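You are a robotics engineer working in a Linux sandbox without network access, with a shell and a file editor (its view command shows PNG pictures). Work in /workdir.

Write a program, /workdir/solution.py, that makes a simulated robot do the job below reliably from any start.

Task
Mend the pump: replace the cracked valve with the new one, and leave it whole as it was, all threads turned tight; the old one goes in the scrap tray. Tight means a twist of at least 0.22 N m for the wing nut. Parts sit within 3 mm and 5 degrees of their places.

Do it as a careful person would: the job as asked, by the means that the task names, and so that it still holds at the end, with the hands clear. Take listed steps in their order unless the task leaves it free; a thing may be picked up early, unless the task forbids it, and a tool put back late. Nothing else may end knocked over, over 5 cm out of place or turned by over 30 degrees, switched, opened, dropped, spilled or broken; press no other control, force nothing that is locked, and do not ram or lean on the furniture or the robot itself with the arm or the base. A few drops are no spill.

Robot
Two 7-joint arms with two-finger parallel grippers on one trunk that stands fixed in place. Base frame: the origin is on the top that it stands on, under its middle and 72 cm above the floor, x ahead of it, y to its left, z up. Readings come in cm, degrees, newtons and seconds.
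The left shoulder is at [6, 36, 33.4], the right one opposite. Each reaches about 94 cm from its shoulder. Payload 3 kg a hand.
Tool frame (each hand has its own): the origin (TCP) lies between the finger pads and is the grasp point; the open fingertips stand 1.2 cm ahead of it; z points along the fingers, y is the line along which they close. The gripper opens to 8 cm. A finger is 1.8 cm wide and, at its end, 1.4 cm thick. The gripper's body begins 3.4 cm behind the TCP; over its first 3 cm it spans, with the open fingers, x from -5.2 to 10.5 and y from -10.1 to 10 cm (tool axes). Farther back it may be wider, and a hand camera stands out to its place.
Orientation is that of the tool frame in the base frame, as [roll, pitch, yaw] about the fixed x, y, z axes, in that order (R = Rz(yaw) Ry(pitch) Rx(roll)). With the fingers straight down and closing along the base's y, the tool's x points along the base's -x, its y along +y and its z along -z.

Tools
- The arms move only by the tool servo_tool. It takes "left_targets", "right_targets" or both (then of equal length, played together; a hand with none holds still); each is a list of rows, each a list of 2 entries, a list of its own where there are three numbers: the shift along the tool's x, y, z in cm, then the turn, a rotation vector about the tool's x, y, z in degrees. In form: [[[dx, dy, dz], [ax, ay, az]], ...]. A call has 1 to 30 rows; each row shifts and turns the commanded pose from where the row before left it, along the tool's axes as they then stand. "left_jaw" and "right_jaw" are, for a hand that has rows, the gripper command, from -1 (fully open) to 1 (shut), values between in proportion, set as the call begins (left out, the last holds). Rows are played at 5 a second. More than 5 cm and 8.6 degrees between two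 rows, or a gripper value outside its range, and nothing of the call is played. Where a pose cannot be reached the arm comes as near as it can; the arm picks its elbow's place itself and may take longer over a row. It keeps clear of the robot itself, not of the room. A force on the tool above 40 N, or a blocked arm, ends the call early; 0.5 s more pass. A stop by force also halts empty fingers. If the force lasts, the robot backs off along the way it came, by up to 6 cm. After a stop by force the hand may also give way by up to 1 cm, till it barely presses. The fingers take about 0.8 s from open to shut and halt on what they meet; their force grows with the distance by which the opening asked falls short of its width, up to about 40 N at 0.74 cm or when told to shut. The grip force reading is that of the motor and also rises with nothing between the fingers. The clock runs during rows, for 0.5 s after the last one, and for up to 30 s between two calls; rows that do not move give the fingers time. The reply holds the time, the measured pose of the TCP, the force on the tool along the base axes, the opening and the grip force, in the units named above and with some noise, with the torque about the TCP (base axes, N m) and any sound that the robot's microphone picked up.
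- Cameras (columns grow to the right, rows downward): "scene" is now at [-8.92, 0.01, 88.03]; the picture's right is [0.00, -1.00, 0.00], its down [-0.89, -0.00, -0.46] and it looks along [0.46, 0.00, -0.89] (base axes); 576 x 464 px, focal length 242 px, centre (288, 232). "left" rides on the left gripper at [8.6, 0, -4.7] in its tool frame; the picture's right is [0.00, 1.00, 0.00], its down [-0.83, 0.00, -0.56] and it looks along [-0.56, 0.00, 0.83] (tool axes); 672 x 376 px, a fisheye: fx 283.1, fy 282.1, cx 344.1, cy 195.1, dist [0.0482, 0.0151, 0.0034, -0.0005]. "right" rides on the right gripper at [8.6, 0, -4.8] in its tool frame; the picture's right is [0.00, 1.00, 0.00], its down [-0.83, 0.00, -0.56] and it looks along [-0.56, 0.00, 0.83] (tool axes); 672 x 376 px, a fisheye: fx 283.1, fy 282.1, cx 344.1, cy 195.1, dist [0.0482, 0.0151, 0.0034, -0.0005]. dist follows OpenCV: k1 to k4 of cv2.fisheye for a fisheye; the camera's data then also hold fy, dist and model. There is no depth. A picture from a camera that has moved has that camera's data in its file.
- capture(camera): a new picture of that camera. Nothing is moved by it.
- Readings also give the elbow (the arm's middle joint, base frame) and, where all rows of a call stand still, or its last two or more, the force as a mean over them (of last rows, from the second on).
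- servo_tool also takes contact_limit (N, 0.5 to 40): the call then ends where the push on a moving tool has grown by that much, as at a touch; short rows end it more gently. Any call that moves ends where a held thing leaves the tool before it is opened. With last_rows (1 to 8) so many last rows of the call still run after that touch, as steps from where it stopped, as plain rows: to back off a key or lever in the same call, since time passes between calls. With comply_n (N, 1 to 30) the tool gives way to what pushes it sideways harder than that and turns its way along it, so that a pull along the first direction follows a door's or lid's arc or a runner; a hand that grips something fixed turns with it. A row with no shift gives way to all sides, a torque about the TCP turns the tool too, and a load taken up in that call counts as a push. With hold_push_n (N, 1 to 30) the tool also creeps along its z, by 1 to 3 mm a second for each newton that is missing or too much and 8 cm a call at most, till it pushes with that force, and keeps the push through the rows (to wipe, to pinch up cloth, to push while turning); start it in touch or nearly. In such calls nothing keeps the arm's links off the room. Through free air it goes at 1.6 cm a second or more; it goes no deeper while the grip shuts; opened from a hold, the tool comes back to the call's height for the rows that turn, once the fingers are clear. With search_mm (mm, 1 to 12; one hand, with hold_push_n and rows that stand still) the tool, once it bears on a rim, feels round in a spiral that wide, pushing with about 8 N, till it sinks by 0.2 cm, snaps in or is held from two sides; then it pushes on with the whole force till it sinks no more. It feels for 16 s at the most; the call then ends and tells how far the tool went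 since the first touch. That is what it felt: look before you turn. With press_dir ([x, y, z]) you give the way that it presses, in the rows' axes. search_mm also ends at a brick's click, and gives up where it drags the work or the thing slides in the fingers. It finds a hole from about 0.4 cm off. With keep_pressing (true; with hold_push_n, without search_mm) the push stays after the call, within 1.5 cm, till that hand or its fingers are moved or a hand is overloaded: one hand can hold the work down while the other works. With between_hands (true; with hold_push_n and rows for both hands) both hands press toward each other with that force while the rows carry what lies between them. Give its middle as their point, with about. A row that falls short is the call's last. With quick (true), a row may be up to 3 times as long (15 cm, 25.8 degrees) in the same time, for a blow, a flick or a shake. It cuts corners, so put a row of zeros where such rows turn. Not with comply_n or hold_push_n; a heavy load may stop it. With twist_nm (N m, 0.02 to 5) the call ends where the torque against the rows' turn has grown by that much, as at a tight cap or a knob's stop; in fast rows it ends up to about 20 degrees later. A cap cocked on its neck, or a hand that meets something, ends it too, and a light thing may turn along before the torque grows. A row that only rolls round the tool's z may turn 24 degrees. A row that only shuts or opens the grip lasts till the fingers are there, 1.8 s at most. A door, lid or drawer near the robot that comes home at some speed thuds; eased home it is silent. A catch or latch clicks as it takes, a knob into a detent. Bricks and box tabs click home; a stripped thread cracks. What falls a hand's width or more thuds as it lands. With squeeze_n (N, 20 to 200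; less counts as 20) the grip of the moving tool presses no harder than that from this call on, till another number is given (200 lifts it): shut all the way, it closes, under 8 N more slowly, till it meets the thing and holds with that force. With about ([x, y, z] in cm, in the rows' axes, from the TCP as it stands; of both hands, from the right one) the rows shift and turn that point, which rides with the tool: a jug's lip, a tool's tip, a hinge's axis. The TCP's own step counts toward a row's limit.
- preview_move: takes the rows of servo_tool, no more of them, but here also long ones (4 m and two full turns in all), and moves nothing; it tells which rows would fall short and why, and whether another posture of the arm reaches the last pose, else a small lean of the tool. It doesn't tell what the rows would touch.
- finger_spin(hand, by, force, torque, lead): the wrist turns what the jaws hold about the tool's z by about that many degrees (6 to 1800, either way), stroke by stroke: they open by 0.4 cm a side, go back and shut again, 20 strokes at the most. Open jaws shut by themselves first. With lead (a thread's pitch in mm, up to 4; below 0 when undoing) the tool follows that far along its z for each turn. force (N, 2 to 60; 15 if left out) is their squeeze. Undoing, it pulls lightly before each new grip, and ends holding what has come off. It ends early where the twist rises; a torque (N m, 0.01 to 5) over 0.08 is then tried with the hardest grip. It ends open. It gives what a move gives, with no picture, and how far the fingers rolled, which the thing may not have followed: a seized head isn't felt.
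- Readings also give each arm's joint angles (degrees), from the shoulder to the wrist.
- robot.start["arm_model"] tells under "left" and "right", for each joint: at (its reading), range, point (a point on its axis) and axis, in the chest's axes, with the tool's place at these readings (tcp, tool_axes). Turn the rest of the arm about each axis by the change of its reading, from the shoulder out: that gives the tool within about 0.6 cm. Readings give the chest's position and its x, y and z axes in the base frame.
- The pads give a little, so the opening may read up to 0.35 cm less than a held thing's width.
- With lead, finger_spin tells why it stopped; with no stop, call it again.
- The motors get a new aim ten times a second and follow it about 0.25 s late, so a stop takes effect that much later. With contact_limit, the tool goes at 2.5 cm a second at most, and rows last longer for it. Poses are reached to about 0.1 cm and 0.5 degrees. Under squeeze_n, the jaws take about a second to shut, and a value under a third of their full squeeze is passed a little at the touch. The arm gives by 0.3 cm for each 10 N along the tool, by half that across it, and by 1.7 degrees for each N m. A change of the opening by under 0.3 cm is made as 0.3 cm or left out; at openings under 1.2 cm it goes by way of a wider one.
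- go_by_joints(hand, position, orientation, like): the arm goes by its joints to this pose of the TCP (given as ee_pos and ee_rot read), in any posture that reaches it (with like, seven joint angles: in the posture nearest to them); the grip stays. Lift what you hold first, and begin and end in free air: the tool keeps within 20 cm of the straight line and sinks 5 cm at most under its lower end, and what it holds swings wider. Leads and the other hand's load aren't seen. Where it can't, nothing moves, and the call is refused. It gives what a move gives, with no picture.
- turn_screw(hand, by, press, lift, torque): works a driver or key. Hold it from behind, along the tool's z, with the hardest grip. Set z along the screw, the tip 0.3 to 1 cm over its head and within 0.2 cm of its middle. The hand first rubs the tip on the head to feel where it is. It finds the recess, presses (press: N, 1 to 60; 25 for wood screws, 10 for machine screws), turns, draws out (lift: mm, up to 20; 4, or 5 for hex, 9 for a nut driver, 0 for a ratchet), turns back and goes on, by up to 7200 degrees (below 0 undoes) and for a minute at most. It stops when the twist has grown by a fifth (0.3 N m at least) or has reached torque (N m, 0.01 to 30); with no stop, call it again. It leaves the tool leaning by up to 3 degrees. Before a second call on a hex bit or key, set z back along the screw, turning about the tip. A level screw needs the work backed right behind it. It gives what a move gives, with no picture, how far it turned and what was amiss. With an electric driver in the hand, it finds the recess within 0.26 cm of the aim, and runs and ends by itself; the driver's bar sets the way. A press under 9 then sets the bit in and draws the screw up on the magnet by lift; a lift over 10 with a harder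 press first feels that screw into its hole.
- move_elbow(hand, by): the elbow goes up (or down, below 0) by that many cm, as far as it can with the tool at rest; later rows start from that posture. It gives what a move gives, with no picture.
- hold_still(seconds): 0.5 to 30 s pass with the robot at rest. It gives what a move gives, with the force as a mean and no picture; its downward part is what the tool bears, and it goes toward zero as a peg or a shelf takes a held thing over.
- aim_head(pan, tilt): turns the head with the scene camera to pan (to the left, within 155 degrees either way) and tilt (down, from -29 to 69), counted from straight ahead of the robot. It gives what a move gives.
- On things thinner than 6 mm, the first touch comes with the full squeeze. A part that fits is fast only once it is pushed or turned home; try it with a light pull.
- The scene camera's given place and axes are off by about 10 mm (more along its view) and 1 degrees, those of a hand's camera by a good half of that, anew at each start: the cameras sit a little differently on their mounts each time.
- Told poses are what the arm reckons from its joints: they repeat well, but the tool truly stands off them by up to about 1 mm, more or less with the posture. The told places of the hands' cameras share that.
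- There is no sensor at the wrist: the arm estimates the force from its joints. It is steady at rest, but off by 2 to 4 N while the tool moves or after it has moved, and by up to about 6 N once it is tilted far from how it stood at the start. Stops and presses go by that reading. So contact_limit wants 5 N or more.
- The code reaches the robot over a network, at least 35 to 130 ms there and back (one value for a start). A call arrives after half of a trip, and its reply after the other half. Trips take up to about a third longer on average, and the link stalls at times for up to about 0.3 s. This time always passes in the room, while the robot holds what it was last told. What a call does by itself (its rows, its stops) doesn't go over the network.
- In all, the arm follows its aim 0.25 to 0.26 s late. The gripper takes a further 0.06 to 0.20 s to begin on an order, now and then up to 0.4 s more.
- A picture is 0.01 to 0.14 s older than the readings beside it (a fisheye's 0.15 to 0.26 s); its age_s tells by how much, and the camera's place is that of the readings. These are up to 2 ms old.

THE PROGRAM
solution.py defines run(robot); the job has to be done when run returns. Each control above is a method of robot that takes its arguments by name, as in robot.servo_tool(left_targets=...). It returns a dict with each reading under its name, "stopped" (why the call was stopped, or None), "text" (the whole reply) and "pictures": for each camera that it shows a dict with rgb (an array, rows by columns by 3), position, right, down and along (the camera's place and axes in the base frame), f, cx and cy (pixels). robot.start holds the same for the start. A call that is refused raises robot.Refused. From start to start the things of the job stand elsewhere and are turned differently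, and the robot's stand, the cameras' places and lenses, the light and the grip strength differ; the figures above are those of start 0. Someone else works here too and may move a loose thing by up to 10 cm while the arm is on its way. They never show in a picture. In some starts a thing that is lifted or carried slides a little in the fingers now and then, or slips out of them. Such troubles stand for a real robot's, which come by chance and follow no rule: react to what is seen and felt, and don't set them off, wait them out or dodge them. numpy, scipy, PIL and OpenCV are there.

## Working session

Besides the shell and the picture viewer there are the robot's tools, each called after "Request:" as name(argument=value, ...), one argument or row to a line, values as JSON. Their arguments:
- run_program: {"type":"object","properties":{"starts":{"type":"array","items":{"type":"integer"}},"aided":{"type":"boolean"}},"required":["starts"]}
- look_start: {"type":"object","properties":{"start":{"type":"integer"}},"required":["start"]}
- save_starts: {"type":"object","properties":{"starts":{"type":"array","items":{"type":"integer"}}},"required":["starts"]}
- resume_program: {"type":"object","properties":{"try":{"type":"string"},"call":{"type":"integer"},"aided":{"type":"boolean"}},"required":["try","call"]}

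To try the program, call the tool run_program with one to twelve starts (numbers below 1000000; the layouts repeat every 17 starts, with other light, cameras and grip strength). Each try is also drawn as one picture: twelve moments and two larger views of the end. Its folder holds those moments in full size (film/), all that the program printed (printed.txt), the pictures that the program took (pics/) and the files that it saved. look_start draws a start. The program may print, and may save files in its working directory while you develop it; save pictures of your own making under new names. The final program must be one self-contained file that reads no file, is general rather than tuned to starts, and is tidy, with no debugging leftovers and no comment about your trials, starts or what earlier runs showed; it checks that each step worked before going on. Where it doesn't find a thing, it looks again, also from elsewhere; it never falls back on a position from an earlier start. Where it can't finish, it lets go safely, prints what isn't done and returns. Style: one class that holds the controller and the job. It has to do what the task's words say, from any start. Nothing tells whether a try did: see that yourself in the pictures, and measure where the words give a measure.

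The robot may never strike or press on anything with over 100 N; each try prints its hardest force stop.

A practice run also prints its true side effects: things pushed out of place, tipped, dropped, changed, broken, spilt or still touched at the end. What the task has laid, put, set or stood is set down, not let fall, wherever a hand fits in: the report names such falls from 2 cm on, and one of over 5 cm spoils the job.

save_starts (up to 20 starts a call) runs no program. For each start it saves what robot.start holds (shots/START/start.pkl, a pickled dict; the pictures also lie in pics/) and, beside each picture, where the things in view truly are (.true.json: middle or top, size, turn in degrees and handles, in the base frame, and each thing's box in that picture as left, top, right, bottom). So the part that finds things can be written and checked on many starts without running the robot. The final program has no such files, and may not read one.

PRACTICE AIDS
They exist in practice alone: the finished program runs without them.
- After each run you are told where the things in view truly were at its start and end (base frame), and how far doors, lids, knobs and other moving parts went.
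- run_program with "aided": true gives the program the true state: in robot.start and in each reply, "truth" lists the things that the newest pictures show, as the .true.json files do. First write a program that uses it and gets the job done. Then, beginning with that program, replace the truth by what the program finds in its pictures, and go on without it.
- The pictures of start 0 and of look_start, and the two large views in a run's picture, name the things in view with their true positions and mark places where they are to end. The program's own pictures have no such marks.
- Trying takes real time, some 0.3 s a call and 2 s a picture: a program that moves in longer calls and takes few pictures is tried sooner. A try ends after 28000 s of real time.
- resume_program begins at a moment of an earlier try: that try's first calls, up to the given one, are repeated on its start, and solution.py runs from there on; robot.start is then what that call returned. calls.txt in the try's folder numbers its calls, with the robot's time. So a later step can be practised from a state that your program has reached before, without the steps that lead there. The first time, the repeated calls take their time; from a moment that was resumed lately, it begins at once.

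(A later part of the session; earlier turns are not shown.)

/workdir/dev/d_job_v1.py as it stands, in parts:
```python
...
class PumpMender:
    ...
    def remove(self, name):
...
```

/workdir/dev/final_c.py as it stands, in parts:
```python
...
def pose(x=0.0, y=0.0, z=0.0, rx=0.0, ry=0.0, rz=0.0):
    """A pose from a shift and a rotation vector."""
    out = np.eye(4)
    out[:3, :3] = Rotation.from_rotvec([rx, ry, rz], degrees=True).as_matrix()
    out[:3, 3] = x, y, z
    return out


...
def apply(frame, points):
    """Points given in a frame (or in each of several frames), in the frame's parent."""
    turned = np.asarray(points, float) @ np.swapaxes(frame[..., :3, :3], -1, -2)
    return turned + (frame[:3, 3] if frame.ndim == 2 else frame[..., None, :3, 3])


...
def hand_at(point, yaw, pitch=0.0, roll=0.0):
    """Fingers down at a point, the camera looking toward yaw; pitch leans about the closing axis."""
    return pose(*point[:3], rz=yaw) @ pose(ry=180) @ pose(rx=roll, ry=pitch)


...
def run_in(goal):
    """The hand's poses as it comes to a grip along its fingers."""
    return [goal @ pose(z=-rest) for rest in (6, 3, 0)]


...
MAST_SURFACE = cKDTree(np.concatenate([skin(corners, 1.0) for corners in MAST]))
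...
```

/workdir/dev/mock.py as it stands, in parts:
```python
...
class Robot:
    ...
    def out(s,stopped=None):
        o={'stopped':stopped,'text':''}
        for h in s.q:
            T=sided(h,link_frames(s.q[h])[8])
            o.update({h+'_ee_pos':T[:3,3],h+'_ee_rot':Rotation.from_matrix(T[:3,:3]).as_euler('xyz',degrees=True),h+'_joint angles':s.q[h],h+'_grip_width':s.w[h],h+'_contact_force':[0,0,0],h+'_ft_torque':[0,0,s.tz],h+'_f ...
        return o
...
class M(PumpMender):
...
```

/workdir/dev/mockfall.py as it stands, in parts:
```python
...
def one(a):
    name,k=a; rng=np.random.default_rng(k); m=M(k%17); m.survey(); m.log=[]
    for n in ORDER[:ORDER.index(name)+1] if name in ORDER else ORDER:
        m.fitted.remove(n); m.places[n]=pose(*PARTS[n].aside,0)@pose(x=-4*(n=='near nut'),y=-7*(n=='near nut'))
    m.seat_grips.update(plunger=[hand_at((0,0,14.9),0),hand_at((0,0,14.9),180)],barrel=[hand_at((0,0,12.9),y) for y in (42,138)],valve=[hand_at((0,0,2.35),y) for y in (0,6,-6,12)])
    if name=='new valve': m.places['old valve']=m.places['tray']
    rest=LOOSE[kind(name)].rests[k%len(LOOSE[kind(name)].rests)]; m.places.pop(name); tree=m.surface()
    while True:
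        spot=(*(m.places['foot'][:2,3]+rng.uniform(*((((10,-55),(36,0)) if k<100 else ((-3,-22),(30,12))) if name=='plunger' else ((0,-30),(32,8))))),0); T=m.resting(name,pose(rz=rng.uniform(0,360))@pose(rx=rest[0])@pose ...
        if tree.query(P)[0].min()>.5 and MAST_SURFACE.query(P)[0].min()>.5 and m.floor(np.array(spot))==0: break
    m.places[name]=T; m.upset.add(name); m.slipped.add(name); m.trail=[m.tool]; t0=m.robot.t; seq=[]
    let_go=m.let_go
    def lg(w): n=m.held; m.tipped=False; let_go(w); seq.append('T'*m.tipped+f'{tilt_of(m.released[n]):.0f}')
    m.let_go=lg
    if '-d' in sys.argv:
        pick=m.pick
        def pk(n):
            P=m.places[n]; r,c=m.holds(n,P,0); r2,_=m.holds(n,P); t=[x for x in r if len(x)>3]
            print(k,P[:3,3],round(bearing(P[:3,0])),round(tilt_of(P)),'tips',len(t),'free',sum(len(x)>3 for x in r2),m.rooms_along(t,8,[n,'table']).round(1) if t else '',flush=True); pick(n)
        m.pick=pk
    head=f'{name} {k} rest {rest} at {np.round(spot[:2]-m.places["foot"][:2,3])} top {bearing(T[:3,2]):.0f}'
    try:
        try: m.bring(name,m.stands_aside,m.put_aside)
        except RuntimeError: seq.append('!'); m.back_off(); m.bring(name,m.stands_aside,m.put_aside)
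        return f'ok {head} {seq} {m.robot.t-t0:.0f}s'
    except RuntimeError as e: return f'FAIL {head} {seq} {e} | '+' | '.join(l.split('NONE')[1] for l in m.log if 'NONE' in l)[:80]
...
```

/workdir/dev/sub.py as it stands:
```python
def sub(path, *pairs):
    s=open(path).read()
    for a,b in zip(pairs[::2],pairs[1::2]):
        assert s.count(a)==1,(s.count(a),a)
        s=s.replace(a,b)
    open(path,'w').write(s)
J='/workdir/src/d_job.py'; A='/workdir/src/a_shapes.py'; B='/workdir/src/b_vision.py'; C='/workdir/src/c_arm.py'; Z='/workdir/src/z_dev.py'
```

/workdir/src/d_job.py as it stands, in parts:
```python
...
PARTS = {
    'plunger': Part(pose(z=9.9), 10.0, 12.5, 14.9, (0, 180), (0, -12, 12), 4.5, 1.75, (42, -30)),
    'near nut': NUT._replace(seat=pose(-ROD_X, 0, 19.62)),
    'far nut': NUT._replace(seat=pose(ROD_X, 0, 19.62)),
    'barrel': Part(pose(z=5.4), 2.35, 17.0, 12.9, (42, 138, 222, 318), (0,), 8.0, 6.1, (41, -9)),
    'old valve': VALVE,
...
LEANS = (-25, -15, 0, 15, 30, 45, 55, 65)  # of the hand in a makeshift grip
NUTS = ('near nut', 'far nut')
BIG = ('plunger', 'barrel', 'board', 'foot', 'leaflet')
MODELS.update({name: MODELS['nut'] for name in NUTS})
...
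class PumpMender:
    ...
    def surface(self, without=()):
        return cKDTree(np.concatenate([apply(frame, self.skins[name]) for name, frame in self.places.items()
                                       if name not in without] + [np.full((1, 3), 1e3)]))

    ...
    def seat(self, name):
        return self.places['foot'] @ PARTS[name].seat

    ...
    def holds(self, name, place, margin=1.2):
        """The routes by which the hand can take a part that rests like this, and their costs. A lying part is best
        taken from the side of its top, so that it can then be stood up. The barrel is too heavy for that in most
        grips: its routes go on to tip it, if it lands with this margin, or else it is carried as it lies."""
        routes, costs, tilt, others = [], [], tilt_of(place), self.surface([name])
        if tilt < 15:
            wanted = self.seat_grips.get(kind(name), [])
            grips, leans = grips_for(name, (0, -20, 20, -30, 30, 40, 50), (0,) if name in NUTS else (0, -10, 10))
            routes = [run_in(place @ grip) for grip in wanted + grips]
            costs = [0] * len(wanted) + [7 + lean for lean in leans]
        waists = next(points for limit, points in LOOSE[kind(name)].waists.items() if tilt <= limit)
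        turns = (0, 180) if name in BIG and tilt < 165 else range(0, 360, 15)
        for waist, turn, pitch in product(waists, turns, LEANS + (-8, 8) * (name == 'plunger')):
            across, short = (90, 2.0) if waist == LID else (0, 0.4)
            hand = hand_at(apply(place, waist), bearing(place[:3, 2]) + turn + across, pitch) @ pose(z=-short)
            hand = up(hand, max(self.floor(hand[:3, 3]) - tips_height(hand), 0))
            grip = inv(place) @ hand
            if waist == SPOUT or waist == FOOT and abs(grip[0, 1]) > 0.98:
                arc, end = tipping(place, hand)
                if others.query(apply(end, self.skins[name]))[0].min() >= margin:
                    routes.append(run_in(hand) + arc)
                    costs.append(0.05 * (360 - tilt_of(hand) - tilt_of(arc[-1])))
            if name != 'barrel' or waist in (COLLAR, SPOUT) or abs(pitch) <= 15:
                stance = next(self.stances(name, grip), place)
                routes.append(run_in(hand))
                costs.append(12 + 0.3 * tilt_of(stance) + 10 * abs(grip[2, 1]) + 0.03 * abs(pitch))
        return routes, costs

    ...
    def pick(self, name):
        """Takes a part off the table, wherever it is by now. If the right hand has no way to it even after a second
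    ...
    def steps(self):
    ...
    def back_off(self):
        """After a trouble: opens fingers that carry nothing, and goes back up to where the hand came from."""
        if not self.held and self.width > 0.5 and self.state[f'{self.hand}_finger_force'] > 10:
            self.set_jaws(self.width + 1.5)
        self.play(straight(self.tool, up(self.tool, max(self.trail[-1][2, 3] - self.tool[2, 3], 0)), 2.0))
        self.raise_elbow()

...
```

```bash
cd /workdir; python - <<'E'
s=open('dev/mockfall.py').read()
s=s.replace("else ((0,-30),(32,8))","else (((0,-30),(32,8)) if k<200 else ((18,-45),(38,-8)))")
s=s.replace("pose(x=-4*(n=='near nut'),y=-7*(n=='near nut'))","pose(x=rng.choice((-4,0,7))*(n=='near nut'),y=-7*(n=='near nut'))")
s=s.replace("    if name=='new valve': m.places","    if name=='barrel' and k%2: m.places['new valve']=m.seat('new valve'); m.fitted.remove('old valve'); m.places['old valve']=m.places['tray']; m.fitted.append('new valve')\n    if name=='new valve': m.places")
open('dev/mockfall.py','w').write(s)
E
export OMP_NUM_THREADS=1; timeout 570 python dev/mockfall.py barrel $(seq 200 223) 2>&1 | cut -c1-190
```

```text
ok barrel 200 rest (87, 15) at [ 19. -38.] top 116 ['87', 'T0'] 31s
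ok barrel 201 rest (87, -15) at [ 36. -10.] top 92 ['87', 'T0'] 48s
ok barrel 202 rest (87, 0) at [ 34. -20.] top 18 ['87', 'T0'] 41s
ok barrel 203 rest (180, 0) at [ 20. -36.] top 24 ['180', 'T88', '87', 'T0'] 64s
ok barrel 204 rest (70, 129) at [ 37. -17.] top 64 ['70', '0'] 41s
ok barrel 205 rest (70, -129) at [ 21. -28.] top -56 ['0'] 23s
ok barrel 206 rest (87, 15) at [ 38. -33.] top -129 ['87', 'T0'] 33s
ok barrel 207 rest (87, -15) at [ 36. -24.] top -158 ['87', 'T0'] 34s
ok barrel 208 rest (87, 0) at [ 22. -25.] top -116 ['87', 'T0', '0'] 88s
ok barrel 209 rest (180, 0) at [ 33. -17.] top 166 ['180', 'T88', '87', 'T0'] 63s
ok barrel 210 rest (70, 129) at [ 29. -30.] top 76 ['0'] 17s
ok barrel 211 rest (70, -129) at [ 38. -11.] top 113 ['0'] 16s
FAIL barrel 212 rest (87, 15) at [ 38. -23.] top 109 ['0', '!'] the hand cannot get at the barrel |  best room -1.0 |  best room -1.0 |  best room -1.0 |  best room -1.0 |  best ro
ok barrel 213 rest (87, -15) at [ 26. -30.] top 53 ['87', 'T0'] 30s
ok barrel 214 rest (87, 0) at [35. -9.] top -83 ['87', 'T0'] 29s
ok barrel 215 rest (180, 0) at [ 38. -13.] top 98 ['180', 'T88', '87', 'T0'] 64s
ok barrel 216 rest (70, 129) at [ 25. -23.] top 151 ['0'] 16s
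ok barrel 217 rest (70, -129) at [ 36. -20.] top 168 ['0'] 17s
ok barrel 218 rest (87, 15) at [ 23. -37.] top -46 ['87', '87', 'T0'] 129s
ok barrel 219 rest (87, -15) at [ 34. -43.] top -28 ['87', 'T0'] 38s
ok barrel 220 rest (87, 0) at [ 36. -11.] top 29 ['87', 'T0'] 50s
ok barrel 221 rest (180, 0) at [ 36. -20.] top 25 ['180', 'T88', '87', 'T0'] 80s
ok barrel 222 rest (70, 129) at [ 32. -13.] top -128 ['0'] 26s
ok barrel 223 rest (70, -129) at [ 32. -33.] top 161 ['0'] 16s
```

```bash
cd /workdir; cat > dev/mockmove.py <<'E'
"""a part is moved by 10 cm before it is fetched"""
import sys
exec(open('/workdir/dev/mock.py').read().split("def one(i)")[0])
def one(a):
    k,names=a; m=M(k%17); rng=np.random.default_rng(k); out=[]; pick=m.pick; done=set()
    def pk(n):
        if n in names and n not in done:
            done.add(n); P=m.places.pop(n); tree=m.surface()
            for _ in range(99):
                a=rng.uniform(-60,60) if k%2 else rng.uniform(0,360); T=pose(*apply(pose(rz=a),(rng.uniform(7,10),0,0)))@P@pose(rz=rng.uniform(-30,30)); Q=apply(T,m.skins[n])
                if tree.query(Q)[0].min()>1 and MAST_SURFACE.query(Q)[0].min()>1 and Q[:,0].max()<m.wall-1: break
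            m.places[n]=T; out.append(f'{n}@{T[0,3]-m.wall:.0f},{T[1,3]:.0f}')
        return pick(n)
    m.pick=pk
    for what,step in m.steps():
        if 'run' in what or 'tighten' in what:
            for n in NUTS:
                if n in m.fitted: m.places[n]=pose(*m.seat(n)[:2,3],18.9,rz=135)
            continue
        for t in range(2):
            try: step(); break
            except RuntimeError as e: out.append('!'); err=e; m.back_off()
        else: return f'FAIL {k} {what} {err} {out} '+' | '.join(l.split('NONE')[1] for l in m.log if 'NONE' in l)[:60]
    return f'ok {k} {out} asides {m.asides} {m.robot.t:.0f}'
if __name__=='__main__':
    from multiprocessing import Pool
    for r in Pool(2,maxtasksperchild=1).imap(one,[(int(k),set(PARTS)) for k in sys.argv[1:]],1): print(r,flush=True)
E
export OMP_NUM_THREADS=1; timeout 570 python dev/mockmove.py $(seq 0 23) 2>&1 | cut -c1-220
```

```text
ok 0 ['new valve@-56,-17', '!', 'barrel@-12,-8', 'far nut@-36,-10', 'near nut@-16,-1', 'plunger@-16,-36'] asides 5 370
FAIL 1 put in the plunger the hand cannot get at the plunger ['new valve@-30,-2', 'barrel@-11,-3', 'far nut@-18,-1', 'near nut@-18,-6', 'plunger@-7,-33', '!', '!']  best room -0.3 |  best room -0.3 |  best room -2.1 |  b
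ok 2 ['new valve@-39,1', 'barrel@-8,-4', 'far nut@-21,1', 'near nut@-28,-5', 'plunger@-24,-26'] asides 6 347
FAIL 3 put in the plunger the hand cannot get at the plunger ['new valve@-32,-12', 'barrel@-9,-8', 'far nut@-8,1', 'near nut@-18,-4', 'plunger@-7,-31', '!', '!']  best room -0.6 |  best room -2.2 |  best room -2.2 |  bes
ok 4 ['new valve@-28,-11', 'barrel@-5,4', 'far nut@-17,-13', 'near nut@-33,-1', 'plunger@-24,-26'] asides 6 385
FAIL 5 put in the plunger the hand cannot get at the plunger ['new valve@-25,-5', 'barrel@-9,-12', 'far nut@-13,8', 'near nut@-19,10', 'plunger@-6,-31', '!', '!']  best room -2.4 |  best room -2.4 |  best room -2.4 |  be
FAIL 6 put in the plunger the hand cannot get at the plunger ['new valve@-46,-4', 'barrel@-27,-2', 'far nut@-20,-9', 'near nut@-18,7', 'plunger@-6,-29', '!', '!']  best room -2.9 |  best room -2.9 |  best room -2.9 |  be
ok 7 ['new valve@-25,10', 'barrel@-9,-13', 'far nut@-15,1', 'near nut@-14,0', 'plunger@-8,-34'] asides 6 385
ok 8 ['new valve@-45,-2', 'barrel@-14,-18', 'far nut@-31,13', 'near nut@-31,3', 'plunger@-12,-23'] asides 6 353
ok 9 ['new valve@-29,13', 'barrel@-8,-4', 'far nut@-18,2', 'near nut@-13,1', 'plunger@-11,-38'] asides 7 351
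ok 10 ['new valve@-34,-7', 'barrel@-29,-20', 'far nut@-10,-8', 'near nut@-32,-2', 'plunger@-9,-33'] asides 6 353
ok 11 ['new valve@-39,-9', 'barrel@-15,-15', 'far nut@-23,-12', 'near nut@-21,4', 'plunger@-13,-27'] asides 4 327
ok 12 ['new valve@-32,22', 'barrel@-17,-2', 'far nut@-25,-4', 'near nut@-24,-7', 'plunger@-14,-25'] asides 5 329
ok 13 ['new valve@-47,-1', 'barrel@-14,-7', 'far nut@-16,9', 'near nut@-23,-4', 'plunger@-12,-32'] asides 5 359
FAIL 14 put in the plunger the hand cannot get at the plunger ['new valve@-56,13', 'barrel@-23,-13', 'far nut@-29,-13', 'near nut@-31,2', 'plunger@-8,-31', '!', '!']  best room -0.5 |  best room -0.5 |  best room -1.4 | 
ok 15 ['new valve@-34,1', 'barrel@-16,-16', 'far nut@-13,6', 'near nut@-23,10', 'plunger@-11,-29'] asides 5 345
ok 16 ['new valve@-48,-7', 'barrel@-9,-16', 'far nut@-17,2', 'near nut@-18,10', 'plunger@-7,-31'] asides 6 377
ok 17 ['new valve@-45,-6', 'barrel@-14,-11', 'far nut@-20,-5', 'near nut@-20,-4', 'plunger@-14,-38'] asides 4 334
FAIL 18 put in the plunger the hand cannot get at the plunger ['new valve@-31,2', 'barrel@-21,-16', 'far nut@-19,-0', 'near nut@-15,-3', 'plunger@-6,-29', '!', '!']  best room -2.9 |  best room -2.9 |  best room -2.9 |  
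FAIL 19 put in the plunger the hand cannot get at the plunger ['new valve@-28,-9', 'barrel@-10,-15', 'far nut@-16,-1', 'near nut@-17,10', 'plunger@-7,-32', '!', '!']  best room -2.3 |  best room -2.3 |  best room -2.3 | 
ok 20 ['new valve@-39,2', 'barrel@-24,-10', 'far nut@-7,7', 'near nut@-32,5', 'plunger@-18,-23'] asides 5 331
ok 21 ['new valve@-28,-4', 'barrel@-7,-7', 'far nut@-12,-7', 'near nut@-16,5', 'plunger@-12,-23'] asides 5 357
ok 22 ['new valve@-38,-5', 'barrel@-21,-16', 'far nut@-14,1', 'near nut@-32,-1', 'plunger@-23,-29'] asides 4 321
ok 23 ['new valve@-30,1', 'barrel@-14,-16', 'far nut@-10,-6', 'near nut@-15,2', 'plunger@-10,-37'] asides 6 331
```

```bash
cd /workdir; cat > /tmp/e.py <<'E'
exec(open('/workdir/dev/sub.py').read())
sub(J,'''            routes = [run_in(place @ grip) for grip in wanted + grips]
            costs = [0] * len(wanted) + [7 + lean for lean in leans]
''','''            askew = SIDE_GRIPS if name == 'plunger' else []
            routes = [run_in(place @ grip) for grip in wanted + grips + askew]
            costs = [0] * len(wanted) + [7 + lean for lean in leans] + [14] * len(askew)
''','''NUTS = ('near nut', 'far nut')
''','''# beside the plunger's rod, its round handle can also be taken from far to one side
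SIDE_GRIPS = [hand_at((1.6, 0, 15.15), yaw, 0, roll) for yaw in (0, 180) for roll in (-45, -30, 30, 45)]
NUTS = ('near nut', 'far nut')
''')
E
python /tmp/e.py; grep -n "SIDE_GRIPS" src/d_job.py; grep -c "def prospects" src/d_job.py; export OMP_NUM_THREADS=1; timeout 500 python dev/mockmove.py 1 3 5 6 14 18 19 7 2>&1 | cut -c1-220
```

```text
34:SIDE_GRIPS = [hand_at((1.6, 0, 15.15), yaw, 0, roll) for yaw in (0, 180) for roll in (-45, -30, 30, 45)]
627:            askew = SIDE_GRIPS if name == 'plunger' else []
1
ok 1 ['new valve@-30,-2', 'barrel@-11,-3', 'far nut@-18,-1', 'near nut@-18,-6', 'plunger@-7,-33'] asides 5 348
ok 3 ['new valve@-32,-12', 'barrel@-9,-8', 'far nut@-8,1', 'near nut@-18,-4', 'plunger@-7,-31'] asides 7 340
ok 5 ['new valve@-25,-5', 'barrel@-9,-12', 'far nut@-13,8', 'near nut@-19,10', 'plunger@-6,-31'] asides 6 379
ok 6 ['new valve@-46,-4', 'barrel@-27,-2', 'far nut@-20,-9', 'near nut@-18,7', 'plunger@-6,-29'] asides 5 349
ok 14 ['new valve@-56,13', 'barrel@-23,-13', 'far nut@-29,-13', 'near nut@-31,2', 'plunger@-8,-31'] asides 7 378
ok 18 ['new valve@-31,2', 'barrel@-21,-16', 'far nut@-19,-0', 'near nut@-15,-3', 'plunger@-6,-29'] asides 5 322
ok 19 ['new valve@-28,-9', 'barrel@-10,-15', 'far nut@-16,-1', 'near nut@-17,10', 'plunger@-7,-32'] asides 6 375
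ok 7 ['new valve@-25,10', 'barrel@-9,-13', 'far nut@-15,1', 'near nut@-14,0', 'plunger@-8,-34'] asides 7 386
```

```bash
cd /workdir; ls; ls dev | head -100; cat dev/lim.sh; cat src/build.sh; wc -l src/*.py; diff <(cat dev/d_job_v14.py) src/d_job.py | head -200
```

```text
__pycache__
dev
pics
runs
shots
solution.py
src
start0
b_vision_v1.py
b_vision_v14.py
base.py
bundle.py
c_arm_v12.py
c_arm_v13.py
crop.py
d_job_v1.py
d_job_v10_spout.py
d_job_v11.py
d_job_v12.py
d_job_v13.py
d_job_v14.py
d_job_v2.py
d_job_v3.py
d_job_v4.py
d_job_v5.py
d_job_v6.py
d_job_v7.py
d_job_v8.py
d_job_v9.py
e1.py
e2.py
e3.py
e4.py
e5.py
e6.py
e7.py
e8.py
e9.py
ev.sh
exp1.py
exp2.py
exp_b.py
exp_drop.py
exp_grips.py
exp_nook.py
exp_nut.py
exp_plu.py
exp_short.py
exp_tip.py
f.sh
f1.py
f2.py
f3.py
f4.py
falls.py
final_a.py
final_b.py
final_c.py
flaps.py
geo.py
kin.py
lg.sh
lib.py
lim.sh
loads.py
loads2.py
loadshow.py
mock.py
mockfall.py
mockmove.py
moved.py
off.py
plan.py
resume.txt
rs.sh
s.sh
sheet.py
short.sh
show.py
sights.py
sub.py
t1.py
t14.py
t14b.py
t14c.py
t14d.py
t2.py
t3.py
t4.py
t5.py
t6.py
t7.py
t8.py
t9.py
t_b1.py
t_b2.py
t_b3.py
t_dims.py
t_flap.py
t_flip.py
t_flip2.py
t_flip3.py
t_flip4.py
t_load.py
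t_load0.py
t_plu.py
t_plu2.py
t_plu3.py
#!/bin/sh
# lim.sh limit snap [experiment]
cd /workdir; src/build.sh dev $3; sed -i "s/LOG, LIMIT = None, 1300/LOG, LIMIT = None, $1/" solution.py; echo /workdir/runs/$2.pkl > dev/resume.txt
#!/bin/sh
# build.sh [dev [experiment.py]]
cd /workdir
cat src/a_shapes.py src/b_vision.py src/c_arm.py src/d_job.py > solution.py
[ "$1" = dev ] && cat src/z_dev.py >> solution.py
[ -n "$2" ] && cat "$2" >> solution.py
python -m py_compile solution.py && echo built $1 $(wc -l < solution.py) lines
  167 src/a_shapes.py
  237 src/b_vision.py
  160 src/c_arm.py
 1074 src/d_job.py
  100 src/z_dev.py
 1738 total
32a33,34
> # beside the plunger's rod, its round handle can also be taken from far to one side
> SIDE_GRIPS = [hand_at((1.6, 0, 15.15), yaw, 0, roll) for yaw in (0, 180) for roll in (-45, -30, 30, 45)]
625,626c627,629
<             routes = [run_in(place @ grip) for grip in wanted + grips]
<             costs = [0] * len(wanted) + [7 + lean for lean in leans]
---
>             askew = SIDE_GRIPS if name == 'plunger' else []
>             routes = [run_in(place @ grip) for grip in wanted + grips + askew]
>             costs = [0] * len(wanted) + [7 + lean for lean in leans] + [14] * len(askew)
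729,730c732,734
<     def spare_spots(self, upright):
<         """Some spots on bare table for the held part, and their costs: it should be away from the rest."""
---
>     def spare_spots(self, lying):
>         """Some spots on bare table for the held part, and their costs: it should be away from the rest.
>         A lying part is harder to get at, so for that they are spread all over the table."""
736c740
<             wanted = 8 if other in NUTS and upright else 14
---
>             wanted = 8 if other in NUTS and not lying else 14
738c742
<             costs += (wanted - np.linalg.norm(spots[:, :2] - place[:2, 3], axis=1)).clip(0)
---
>             costs += (0.4 if lying else 1) * (wanted - np.linalg.norm(spots[:, :2] - place[:2, 3], axis=1)).clip(0)
741a746,747
>         if lying:
>             best = np.union1d(best, np.flatnonzero(~(spots % 4).any(1) & (costs < costs.min() + 12)))
743a750,761
>     def prospects(self, stance):
>         """The best routes by which the held part can be taken again, or tipped, once it rests like this;
>         and points of it as it then ends up."""
>         name, end = self.held, stance
>         again = [run_in(self.seat_grips[kind(name)][0])]
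>         if tilt_of(stance) > 60:
>             routes, prices = self.holds(name, stance, margin=0)
>             again = [routes[index][::2] for index in np.argsort(prices)[:6]
>                      if name == 'plunger' or len(routes[index]) > 3]
>             end = tipping(stance, again[0][1])[1] if again and name == 'barrel' else stance
>         return again, apply(end, self.skins[name][::15])
> 
747,755c765,768
<         stances = list(islice(self.stances(name, self.grip), 5 if tilt_of(self.grip) < 165 else 1))
<         spots, costs = self.spare_spots(tilt_of(stances[0]) < 60)
<         targets, totals, others = [], [], self.surface()
<         for stance in stances:
<             again = [run_in(self.seat_grips[kind(name)][0])]
<             if tilt_of(stance) > 60:
<                 routes, prices = self.holds(name, stance, margin=0)
<                 again = [routes[index] for index in np.argsort(prices)[:4]
<                          if name == 'plunger' or len(routes[index]) > 3]
---
>         targets, totals, others, bare = [], [], self.surface(), cKDTree(self.bare[:, :2])
>         for stance in islice(self.stances(name, self.grip), 5 if tilt_of(self.grip) < 165 else 1):
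>             lying = tilt_of(stance) > 60
>             (spots, costs), (again, points) = self.spare_spots(lying), self.prospects(stance)
760,765c773,779
<                     rooms = [self.rooms_along([place @ route for place in places], opening, [name, 'table'])
<                              for route in again]
<                     trouble = 5 * (1.5 - np.max(rooms, 0)).clip(0, 3) + wrist_strain(places[0] @ again[0][0])
<                     if tilt_of(stance) > 60:
<                         landings = (places @ np.mean(again[0], 0))[:, :3, 3] * (1, 1, 0)
<                         trouble += 4 * (9 - others.query(landings)[0]).clip(0)
---
>                     rooms = np.max([self.rooms_along([place @ route for place in places], opening, [name, 'table'])
>                                     for route in again], 0)
>                     trouble = 5 * (1.5 - rooms).clip(0, 3) + wrist_strain(places[0] @ again[0][0])
>                     if lying:
>                         ends = apply(places, points)
>                         trouble += 20 * (rooms < 0) + 10 * (3 - others.query(ends)[0].min(1)).clip(0)
>                         trouble += 10 * (bare.query(ends[..., :2])[0].max(1) - 6).clip(0)
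767c781
<                     trouble = 8 * abs((places[0] @ stance)[:3, 2] @ unit(spots[0] - SHOULDER)) + 6 * (swing < 40)
---
>                     trouble = 8 * np.abs(unit(spots - SHOULDER) @ (places[0] @ stance)[:3, 2]) + 6 * (swing < 40)
```

```bash
cd /workdir; cat src/a_shapes.py src/b_vision.py
```

```text
"""Mends the rain barrel pump with the right arm; the left one fetches what the right one cannot reach.

The pump is taken apart (plunger, wing nuts, barrel), the cracked valve goes into the scrap tray,
the new one into the seat, and the pump is put together again in the leaflet's order.

Things are found by their colour and then located by fitting the edges of simple solid models to the
pictures. Moves are checked against a model of both arms and of what stands on the table before they
are played. Lengths are in cm, angles in degrees, and poses are 4x4 matrices in the base frame.
"""
from collections import namedtuple
from contextlib import suppress
from functools import lru_cache, partial
from itertools import compress, islice, product

import cv2
import numpy as np
from scipy.optimize import least_squares
from scipy.spatial import ConvexHull, cKDTree
from scipy.spatial.transform import Rotation

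# ------------------------------------------------------------------------------------------ poses


def pose(x=0.0, y=0.0, z=0.0, rx=0.0, ry=0.0, rz=0.0):
    """A pose from a shift and a rotation vector."""
    out = np.eye(4)
    out[:3, :3] = Rotation.from_rotvec([rx, ry, rz], degrees=True).as_matrix()
    out[:3, 3] = x, y, z
    return out


def twist(frame):
    """The shift and the rotation vector of a pose, as six numbers."""
    return np.r_[frame[:3, 3], Rotation.from_matrix(frame[:3, :3]).as_rotvec(degrees=True)]


def inv(frame):
    return np.linalg.inv(frame)


def apply(frame, points):
    """Points given in a frame (or in each of several frames), in the frame's parent."""
    turned = np.asarray(points, float) @ np.swapaxes(frame[..., :3, :3], -1, -2)
    return turned + (frame[:3, 3] if frame.ndim == 2 else frame[..., None, :3, 3])


def unit(vectors):
    return vectors / (np.linalg.norm(vectors, axis=-1, keepdims=True) + 1e-12)


def bearing(vector):
    return np.degrees(np.arctan2(vector[1], vector[0]))


def wrap(angle, period=360.0):
    return (angle + period / 2) % period - period / 2


def tilt_of(frame):
    return np.degrees(np.arccos(np.clip(frame[2, 2], -1, 1)))


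def hand_at(point, yaw, pitch=0.0, roll=0.0):
    """Fingers down at a point, the camera looking toward yaw; pitch leans about the closing axis."""
    return pose(*point[:3], rz=yaw) @ pose(ry=180) @ pose(rx=roll, ry=pitch)


def up(frame, height):
    return pose(z=height) @ frame


def nudged(frame, change):
    """The frame shifted, and turned about its own origin, along the base axes."""
    return pose(*(frame[:3, 3] + change[:3]), *change[3:]) @ pose(*-frame[:3, 3]) @ frame


def apart(first, second):
    """The distance and the angle between two poses."""
    change = twist(inv(first) @ second)
    return np.linalg.norm(change[:3]), np.linalg.norm(change[3:])


def close(first, second, distance, angle):
    return bool(np.all(np.less(apart(first, second), (distance, angle))))


def level_gap(first, second):
    """The distance between two poses as seen from above."""
    return np.linalg.norm((first - second)[:2, 3])


def lattice(spans, step):
    """Points a step apart that reach so far to both sides along x, y and z."""
    axes = [step * np.arange(-round(span / step), round(span / step) + 1) for span in spans]
    return np.stack(np.meshgrid(*axes, indexing='ij'), -1).reshape(-1, 3)


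# ----------------------------------------------------------------------------------------- models
# The pump's frame lies on the table under the barrel: x runs through the tie rods, y along the spout.
# A loose part has its origin in the middle of its underside.

ROD_X, ROD_TOP = 6.4, 20.33

Piece = namedtuple('Piece', 'corners edges sides planes colour')


def piece(corners, colour=''):
    """A convex piece: its edges, the two faces at each edge, and all its faces."""
    hull = ConvexHull(corners)
    faces = hull.equations
    found = np.array([(triangle[k - 1], triangle[k - 2], i, other)
                      for i, triangle in enumerate(hull.simplices)
                      for k, other in enumerate(hull.neighbors[i])
                      if other > i and faces[i, :3] @ faces[other, :3] < 0.9999])
    return Piece(corners[hull.vertices], corners[found[:, :2]], faces[found[:, 2:]],
                 np.unique(faces.round(5), axis=0), colour)


def drum(radius, bottom, top, x=0.0, y=0.0, sides=32):
    angles = np.arange(sides) * 2 * np.pi / sides
    radius *= 1 + np.pi ** 2 / (3 * sides ** 2)
    return np.array([(x + radius * np.cos(a), y + radius * np.sin(a), z) for z in (bottom, top) for a in angles])


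def block(xs, ys, zs):
    return np.array([(x, y, z) for x in xs for y in ys for z in zs], float)


def hole(radius, z, x=0.0):
    """The rim of a hole, drawn on the face at height z."""
    return piece(drum(radius, z - 0.03, z + 0.002, x))


def placed(model, frame):
    return [piece(apply(frame, part.corners), part.colour) for part in model]


WING = ((0.75, 0.3), (1.47, 0.8), (1.89, 1.98), (1.63, 2.35), (1.13, 2.35), (0.75, 1.1))
KNOB = np.r_[drum(1.3, 0.34, 1.82), drum(1.09, 1.82, 2.04)]
MODELS = {
    'board': [piece(block((-9.46, 9.46), (-5.46, 5.46), (0, 1.74)), 'wood')],
    'foot': [piece(drum(4.58, 1.74, 2.3), 'green'),
             piece(np.vstack([block((-x, x), (-y, y), (4.27, 4.96))
                              for x, y in ((1.2, 3.03), (7.36, 1.29), (7.74, 0.8))]), 'green'),
             piece(drum(3.45, 4.96, 5.84), 'green'), hole(2.61, 5.84),
             *(piece(drum(0.4, 5.4, ROD_TOP, x, sides=16)) for x in (-ROD_X, ROD_X))],
    'barrel': [piece(drum(2.5, 0, 11.0), 'brass'),
               piece(drum(3.08, 11.0, 14.5), 'green'), hole(2.48, 14.5),
               piece(block((-7.85, 7.85), (-1.36, 1.36), (12.58, 13.5)), 'green'),
               *(hole(0.51, 13.5, x) for x in (-ROD_X, ROD_X)),
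               piece(drum(0.81, 2.5, 7.4, y=12.2, sides=16)[:, [0, 2, 1]], 'green'),
               piece(drum(0.78, 9.4, 11.4, y=8.4, sides=16), 'green')],
    'plunger': [piece(drum(2.12, 0, 1.5), 'orange'), piece(drum(0.3, 1.5, 14.5, sides=12)),
                piece(drum(3.0, 10.0, 10.37), 'green'),
                piece(np.r_[drum(0.9, -3.3, 3.3, x=15.15, sides=20),
                            drum(0.6, -3.6, 3.6, x=15.15, sides=20)][:, ::-1], 'wood')],
    'nut': [piece(drum(0.845, 0, 1.1, sides=24), 'brass'), hole(0.42, 1.1),
            *(piece(np.array([(side * x, y, z) for x, z in WING for y in (-0.19, 0.19)]), 'brass')
              for side in (-1, 1))],
    'old valve': [piece(drum(2.5, 0, 0.34), 'rubber'), piece(KNOB, 'rust')],
    'new valve': [piece(drum(2.5, 0, 0.34), 'orange'), piece(KNOB), hole(1.09, 2.04)],
    'tray': [piece(np.vstack([drum(0.9, 0, 2.15, x, y, 16) for x in (-5.05, 5.05) for y in (-4.0, 4.0)]), 'steel')],
    'leaflet': [piece(np.r_[block((-21, 21), (9.4, 9.6), (0,)), block((-21, 21), (-5.6, -5.4), (26.5,))], 'paper'),
                piece(block((-21, 21), (-9.6, 9.4), (0, 0.1)))],
    'finger': [piece(block((-0.95, 0.95), (0, 1.5), (-0.7, 1.25))),
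               piece(np.r_[block((-1, 1), (0.8, 1.8), (-0.6,)), block((-1.1, 1.1), (1.4, 3.0), (-3.4,))])],
}

# ----------------------------------------------------------------------------------------- vision

View = namedtuple('View', 'lens camera image colours robot hidden')
Outline = namedtuple('Outline', 'points outward colours')
Sighting = namedtuple('Sighting', 'frame score share')

# log(R/G), log(G/B) and log(G), each less that of the table top: means and spreads
COLOURS = {
    'table': ((-0.02, -0.05, -0.25), (0.07, 0.13, 0.5)),
    'green': ((-0.45, 0.1, -1.2), (0.2, 0.25, 0.6)),
    'shaded green': ((-0.12, 0.42, -1.5), (0.1, 0.15, 0.4)),
    'wood': ((0.19, 0.22, -0.6), (0.07, 0.12, 0.5)),
    'brass': ((0.2, 0.8, -0.8), (0.13, 0.3, 0.7)),
    'orange': ((0.38, 0.35, -0.7), (0.11, 0.2, 0.5)),
    'rust': ((0.48, 0.09, -0.9), (0.12, 0.13, 0.55)),
    'rubber': ((0.08, -0.1, -1.35), (0.1, 0.14, 0.5)),
}


def tints(image):
    logs = np.log(image + 6)
    return np.stack([logs[..., 0] - logs[..., 1], logs[..., 1] - logs[..., 2], logs[..., 1]], -1)


def colour_chances(image, table, rim):
    """For each colour, a picture of how likely each pixel is to have it.
    Steel and paper only show by being darker, and bluer, than what is around them."""
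    seen = tints(cv2.GaussianBlur(image, (0, 0), 0.6)) - table
    fits = np.array([np.exp(-0.5 * (((seen - mean) / spread) ** 2).sum(-1)) for mean, spread in COLOURS.values()])
    rims = cv2.morphologyEx(seen[..., 2], cv2.MORPH_BLACKHAT, np.ones((rim, rim), np.uint8))
    grey = -6 * seen[..., :2].sum(-1)
    chances = dict(zip(COLOURS, fits / (fits.sum(0) + 0.02)))
    return dict(chances, green=chances['green'] + chances['shaded green'], paper=grey.clip(-0.5, 1.5),
                steel=(2.5 * rims).clip(max=0.6) + 0.6 * grey.clip(-0.5, 2.5))


def project(lens, points):
    """Pixels of points in the camera's frame, and whether they are in the picture."""
    across = np.hypot(points[..., 0], points[..., 1]) + 1e-9
    angle = np.arctan2(across, points[..., 2])
    if 'dist' in lens:
        scale = angle * np.polyval([*lens['dist'][::-1], 1], angle.clip(max=1.5) ** 2) / across
    else:
        scale = np.tan(angle.clip(max=1.4)) / across
    pixels = points[..., :2] * scale[..., None] * (lens['f'], lens.get('fy', lens['f'])) + (lens['cx'], lens['cy'])
    size = np.array(lens['rgb'].shape[1::-1])
    return pixels, (angle < 1.03) & ((pixels > 3) & (pixels < size - 4)).all(-1)


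def shadow_mask(lens, camera, clouds):
    """The pixels behind convex things, each given by its corners."""
    mask = np.zeros(lens['rgb'].shape[:2], np.uint8)
    for cloud in clouds:
        points = apply(inv(camera), cloud)
        if (points[:, 2] > 0).mean() > 0.5:
            cv2.fillConvexPoly(mask, cv2.convexHull(project(lens, points)[0].round().astype(np.int32)), 1)
    return cv2.dilate(mask, np.ones((3, 3), np.uint8)) > 0


def in_sight(view, points):
    """Row and column of points in the base frame, and whether nothing known hides them."""
    pixels, seen = project(view.lens, apply(inv(view.camera), points))
    cells = tuple(np.moveaxis((pixels * seen[..., None]).round().astype(int), -1, 0)[::-1])
    return cells, seen & ~view.hidden[cells]


def depths(model, eye, points):
    """Where the rays from the eye enter each piece: 1 is at the point, infinity a miss."""
    out = []
    for part in model:
        normals, offsets = part.planes[:, :3], part.planes[:, 3] + 0.02
        rate = (points - eye) @ normals.T
        cross = -(normals @ eye + offsets) / (rate + 1e-12)
        enter, leave = np.where(rate < 0, cross, 0).max(1), np.where(rate < 0, np.inf, cross).min(1)
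        out.append(np.where(enter < leave, enter, np.inf))
    return np.array(out)


def outline(model, frame, view, spacing):
    """Points on the model's visible edges, so many pixels apart, each with a one pixel step off its piece."""
    eye = (inv(frame) @ view.camera)[:, 3]
    edges, owners = [], []
    for index, part in enumerate(model):
        facing = part.sides @ eye > 0
        crease = (part.sides[:, 0, :3] * part.sides[:, 1, :3]).sum(1) < 0.7
        edges.append(part.edges[(facing.sum(1) == 1) | (facing.all(1) & crease)])
        owners += [index] * len(edges[-1])
    edges, eye = np.concatenate(edges), eye[:3]
    rays = unit(edges - eye)
    run = np.r_[0, np.cumsum(np.linalg.norm(rays[:, 1] - rays[:, 0], axis=1)) * view.lens['f'] / spacing]
    at = np.interp(np.arange(0.5, run[-1]), run, np.arange(len(run)))
    first, last = np.moveaxis(edges[at.astype(int)], 1, 0)
    owners = np.array(owners)[at.astype(int)]
    points = first + (last - first) * (at % 1)[:, None]
    outward = unit(np.cross(points - eye, last - first))
    middles = np.array([part.corners.mean(0) for part in model])[owners]
    outward *= (np.sign(((points - middles) * outward).sum(1)) * np.linalg.norm(points - eye, axis=1))[:, None]
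    seen = depths(model, eye, points).min(0) > 1
    colours = np.array([part.colour for part in model])[owners]
    return Outline(points[seen], outward[seen] / view.lens['f'], colours[seen])


def colour_probes(model, frame, view, gap):
    """Pairs of points, gap pixels within and without the model's coloured patches, and each patch's colour."""
    line = outline(model, frame, view, 1.5 * gap)
    pairs = line.points + np.array([-gap, gap])[:, None, None] * line.outward
    eye = (inv(frame) @ view.camera)[:3, 3]
    names = np.array([part.colour for part in model] + [''])
    within, without = (names[np.r_[depths(model, eye, side), np.full((1, len(side)), 9)].argmin(0)] for side in pairs)
    useful = (within == line.colours) & (without != line.colours) & (line.colours != '')
    return apply(frame, pairs[:, useful]), line.colours[useful]


def search(model, guesses, shifts, step, view):
    """Tries each guessed pose at all shifts; gives each at the shift where its coloured patches fit best,
    with a score up to 1, the best first."""
    distance = np.linalg.norm(guesses[0][:3, 3] - view.camera[:3, 3])
    gap = max(1.3, step * view.lens['f'] / distance)
    names = sorted({part.colour for part in model} - {''})
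    chances = np.array([cv2.GaussianBlur(view.colours[name], (0, 0), gap / 2.5) for name in names])

    def scores(pairs, colours, moves):
        cells, seen = in_sight(view, pairs + moves[:, None, None])
        found, seen = chances[(np.searchsorted(names, colours), *cells)], seen.all(1)
        return ((found[:, 0] - found[:, 1]).clip(-1, 1) * seen).sum(1) / np.maximum(seen.sum(1), 0.6 * len(colours) + 2)

    best = []
    for guess in guesses:
        pairs, colours = colour_probes(model, guess, view, gap)
        likely = shifts
        for probes, kept in ((6, 4000), (24, 100), (len(colours) + 1, 1)):
            if len(likely) > kept or kept == 1:
                few = slice(0, None, len(colours) // probes + 1)
                score = np.concatenate([scores(pairs[:, few], colours[few], some)
                                        for some in np.array_split(likely, len(likely) // 2000 + 1)])
                likely = likely[np.argsort(-score)[:kept]]
        best.append((pose(*likely[0]) @ guess, score.max()))
    return sorted(best, key=lambda found: -found[1])


def nearest_edges(image, pixels, normals, reach):
    """How far along its normal each pixel is from an edge in the picture, and that edge's contrast."""
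    steps = np.arange(-reach - 1.5, reach + 1.6, 0.5)
    profile = 0
    for aside in (-1.2, 0, 1.2):
        start = pixels + aside * normals[:, ::-1] * (1, -1)
        grid = (start[:, None] + steps[:, None] * normals[:, None]).astype(np.float32)
        profile = profile + cv2.remap(image, grid, None, cv2.INTER_CUBIC, borderMode=cv2.BORDER_REPLICATE) / 3
    slope = np.linalg.norm(profile[:, 4:] - profile[:, :-4], axis=2)
    contrast = (slope / (np.linalg.norm(profile[:, 4:] + profile[:, :-4], axis=2) / 2 + 30))[:, 1:-1]
    before, here, after, steps = slope[:, :-2], slope[:, 1:-1], slope[:, 2:], steps[3:-3]
    contrast = contrast * ((here >= before) & (here > after))
    best = np.arange(len(here)), (contrast.clip(max=0.3) * np.exp(-0.5 * (steps / (0.6 * reach)) ** 2)).argmax(1)
    bend = np.minimum(before[best] - 2 * here[best] + after[best], -1e-6)
    return steps[best[1]] + 0.25 * ((before[best] - after[best]) / bend).clip(-1, 1), contrast[best]


def fit(model, frame, views, slack, camera_slack=(1e-6,) * 6, reaches=(5, 4, 3, 3, 2, 2)):
    """Fits the model's edges to the pictures. The slacks say how far the pose, and the camera on its mount,
    may be off. Gives the pose, the camera's change and the share of edges that were found."""
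    prior = np.diag(1 / np.r_[slack, camera_slack] ** 2)
    change = np.zeros(12)
    for reach in reaches:
        normal, pull, found = prior.copy(), -prior @ change, [False]
        now = nudged(frame, change[:6])
        for view in views:
            line = outline(model, now, view, 3.0)
            seen = in_sight(view, apply(now, line.points))[1]
            if not seen.any():
                continue
            to_camera = inv(view.camera @ pose(*change[6:]))
            points, outward = apply(now, line.points[seen]), line.outward[seen] @ now[:3, :3].T
            local = apply(to_camera, points)
            pixels = project(view.lens, local)[0]
            along = unit(np.cross(local, outward @ to_camera[:3, :3].T))
            normals = unit(project(view.lens, local + 0.01 * along)[0] - pixels)[:, ::-1] * (1, -1)
            offsets, contrast = nearest_edges(view.image, pixels, normals, reach)
            rate = np.stack([((project(view.lens, local + 1e-4 * axis)[0] - pixels) * normals).sum(1) / 1e-4
                             for axis in np.eye(3)], 1)
            in_base = rate @ to_camera[:3, :3]
            slopes = np.c_[in_base, np.radians(np.cross(points - now[:3, 3], in_base)),
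                           -rate, -np.radians(np.cross(local, rate))]
            scale = max(0.6, reach / 3)
            weights = ((contrast - 0.03) / 0.15).clip(0, 1) / (1 + (offsets / scale) ** 2) ** 2 / (3 * scale ** 2)
            normal += slopes.T @ (slopes * weights[:, None])
            pull += slopes.T @ (weights * offsets)
            found += list((np.abs(offsets) < 1.2) & (contrast > 0.05))
        change += np.linalg.solve(normal, pull)
    return nudged(frame, change[:6]), change[6:], np.mean(found)


def locate(model, guesses, spans, step, turns, view, slack, rivals=1):
    """Searches round the guesses; for so many of the best, narrows the shift and the turns (rotation vectors)
    down and fits the edges. Gives the winner's pose, the score of its colours and the share of its edges."""
    def narrowed(frame, score):
        for part, turn in product((1 / 2, 1 / 4, 1 / 8), turns):
            turned = [nudged(frame, np.r_[0, 0, 0, turn] * part * count) for count in (0, -1, 1, -2, 2)]
            shifts = lattice(np.minimum(spans, 2 * step * part), step * part)
            frame, score = search(model, turned, shifts, step * part, view)[0]
        frame, _, share = fit(model, frame, [view], slack)
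        return Sighting(frame, score, share)

    best = search(model, guesses, lattice(spans, step), step, view)[:rivals]
    return max((narrowed(*found) for found in best), key=merit)


def merit(sighting):
    return sighting.score + 2 * sighting.share


def spout_turn(views, frame):
    """The half turn that a barrel needs if its spout shows on the other side; the rest looks alike both ways."""
    here, opposite = (np.mean([search(MODELS['barrel'][-2:], [frame @ pose(rz=turn)], np.zeros((1, 3)), 0.3, view)[0][1]
                               for view in views]) for turn in (0, 180))
    return 180 if opposite > here + 0.1 else 0


def flap_turn(view, frame):
    """How far the new valve is turned from this frame: the cut round its flap is a dark ring, open at the hinge."""
    rings = np.array([drum(radius, 0.36, 0.36, sides=360)[:360] for radius in np.arange(1.6, 2.0, 0.04)])
    eye = (inv(frame) @ view.camera)[:3, 3]
    seen = in_sight(view, apply(frame, rings))[1].all(0) & (depths(MODELS['new valve'], eye, rings[0]).min(0) > 1)
    pixels = project(view.lens, apply(inv(view.camera) @ frame, rings))[0].astype(np.float32)
    light = cv2.remap(view.image, pixels, None, cv2.INTER_CUBIC).sum(-1) + 10
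    depth = 1 - light.min(0) / np.minimum(light[0], light[-1])
    usual = np.percentile(depth[seen], 65) if seen.any() else 0
    cut = (depth.clip(max=usual) - usual / 2) * seen
    hinge = np.abs(wrap(np.arange(360) - np.arange(360)[:, None] - 270)) < 32
    return np.argmin(hinge @ cut)


def faced(name, view, frame):
    """The frame of an upright part, turned to where its spout or its flap is seen to be."""
    if name == 'barrel':
        return frame @ pose(rz=spout_turn([view], frame))
    return frame @ pose(rz=flap_turn(view, frame) if name == 'new valve' else 0)
```

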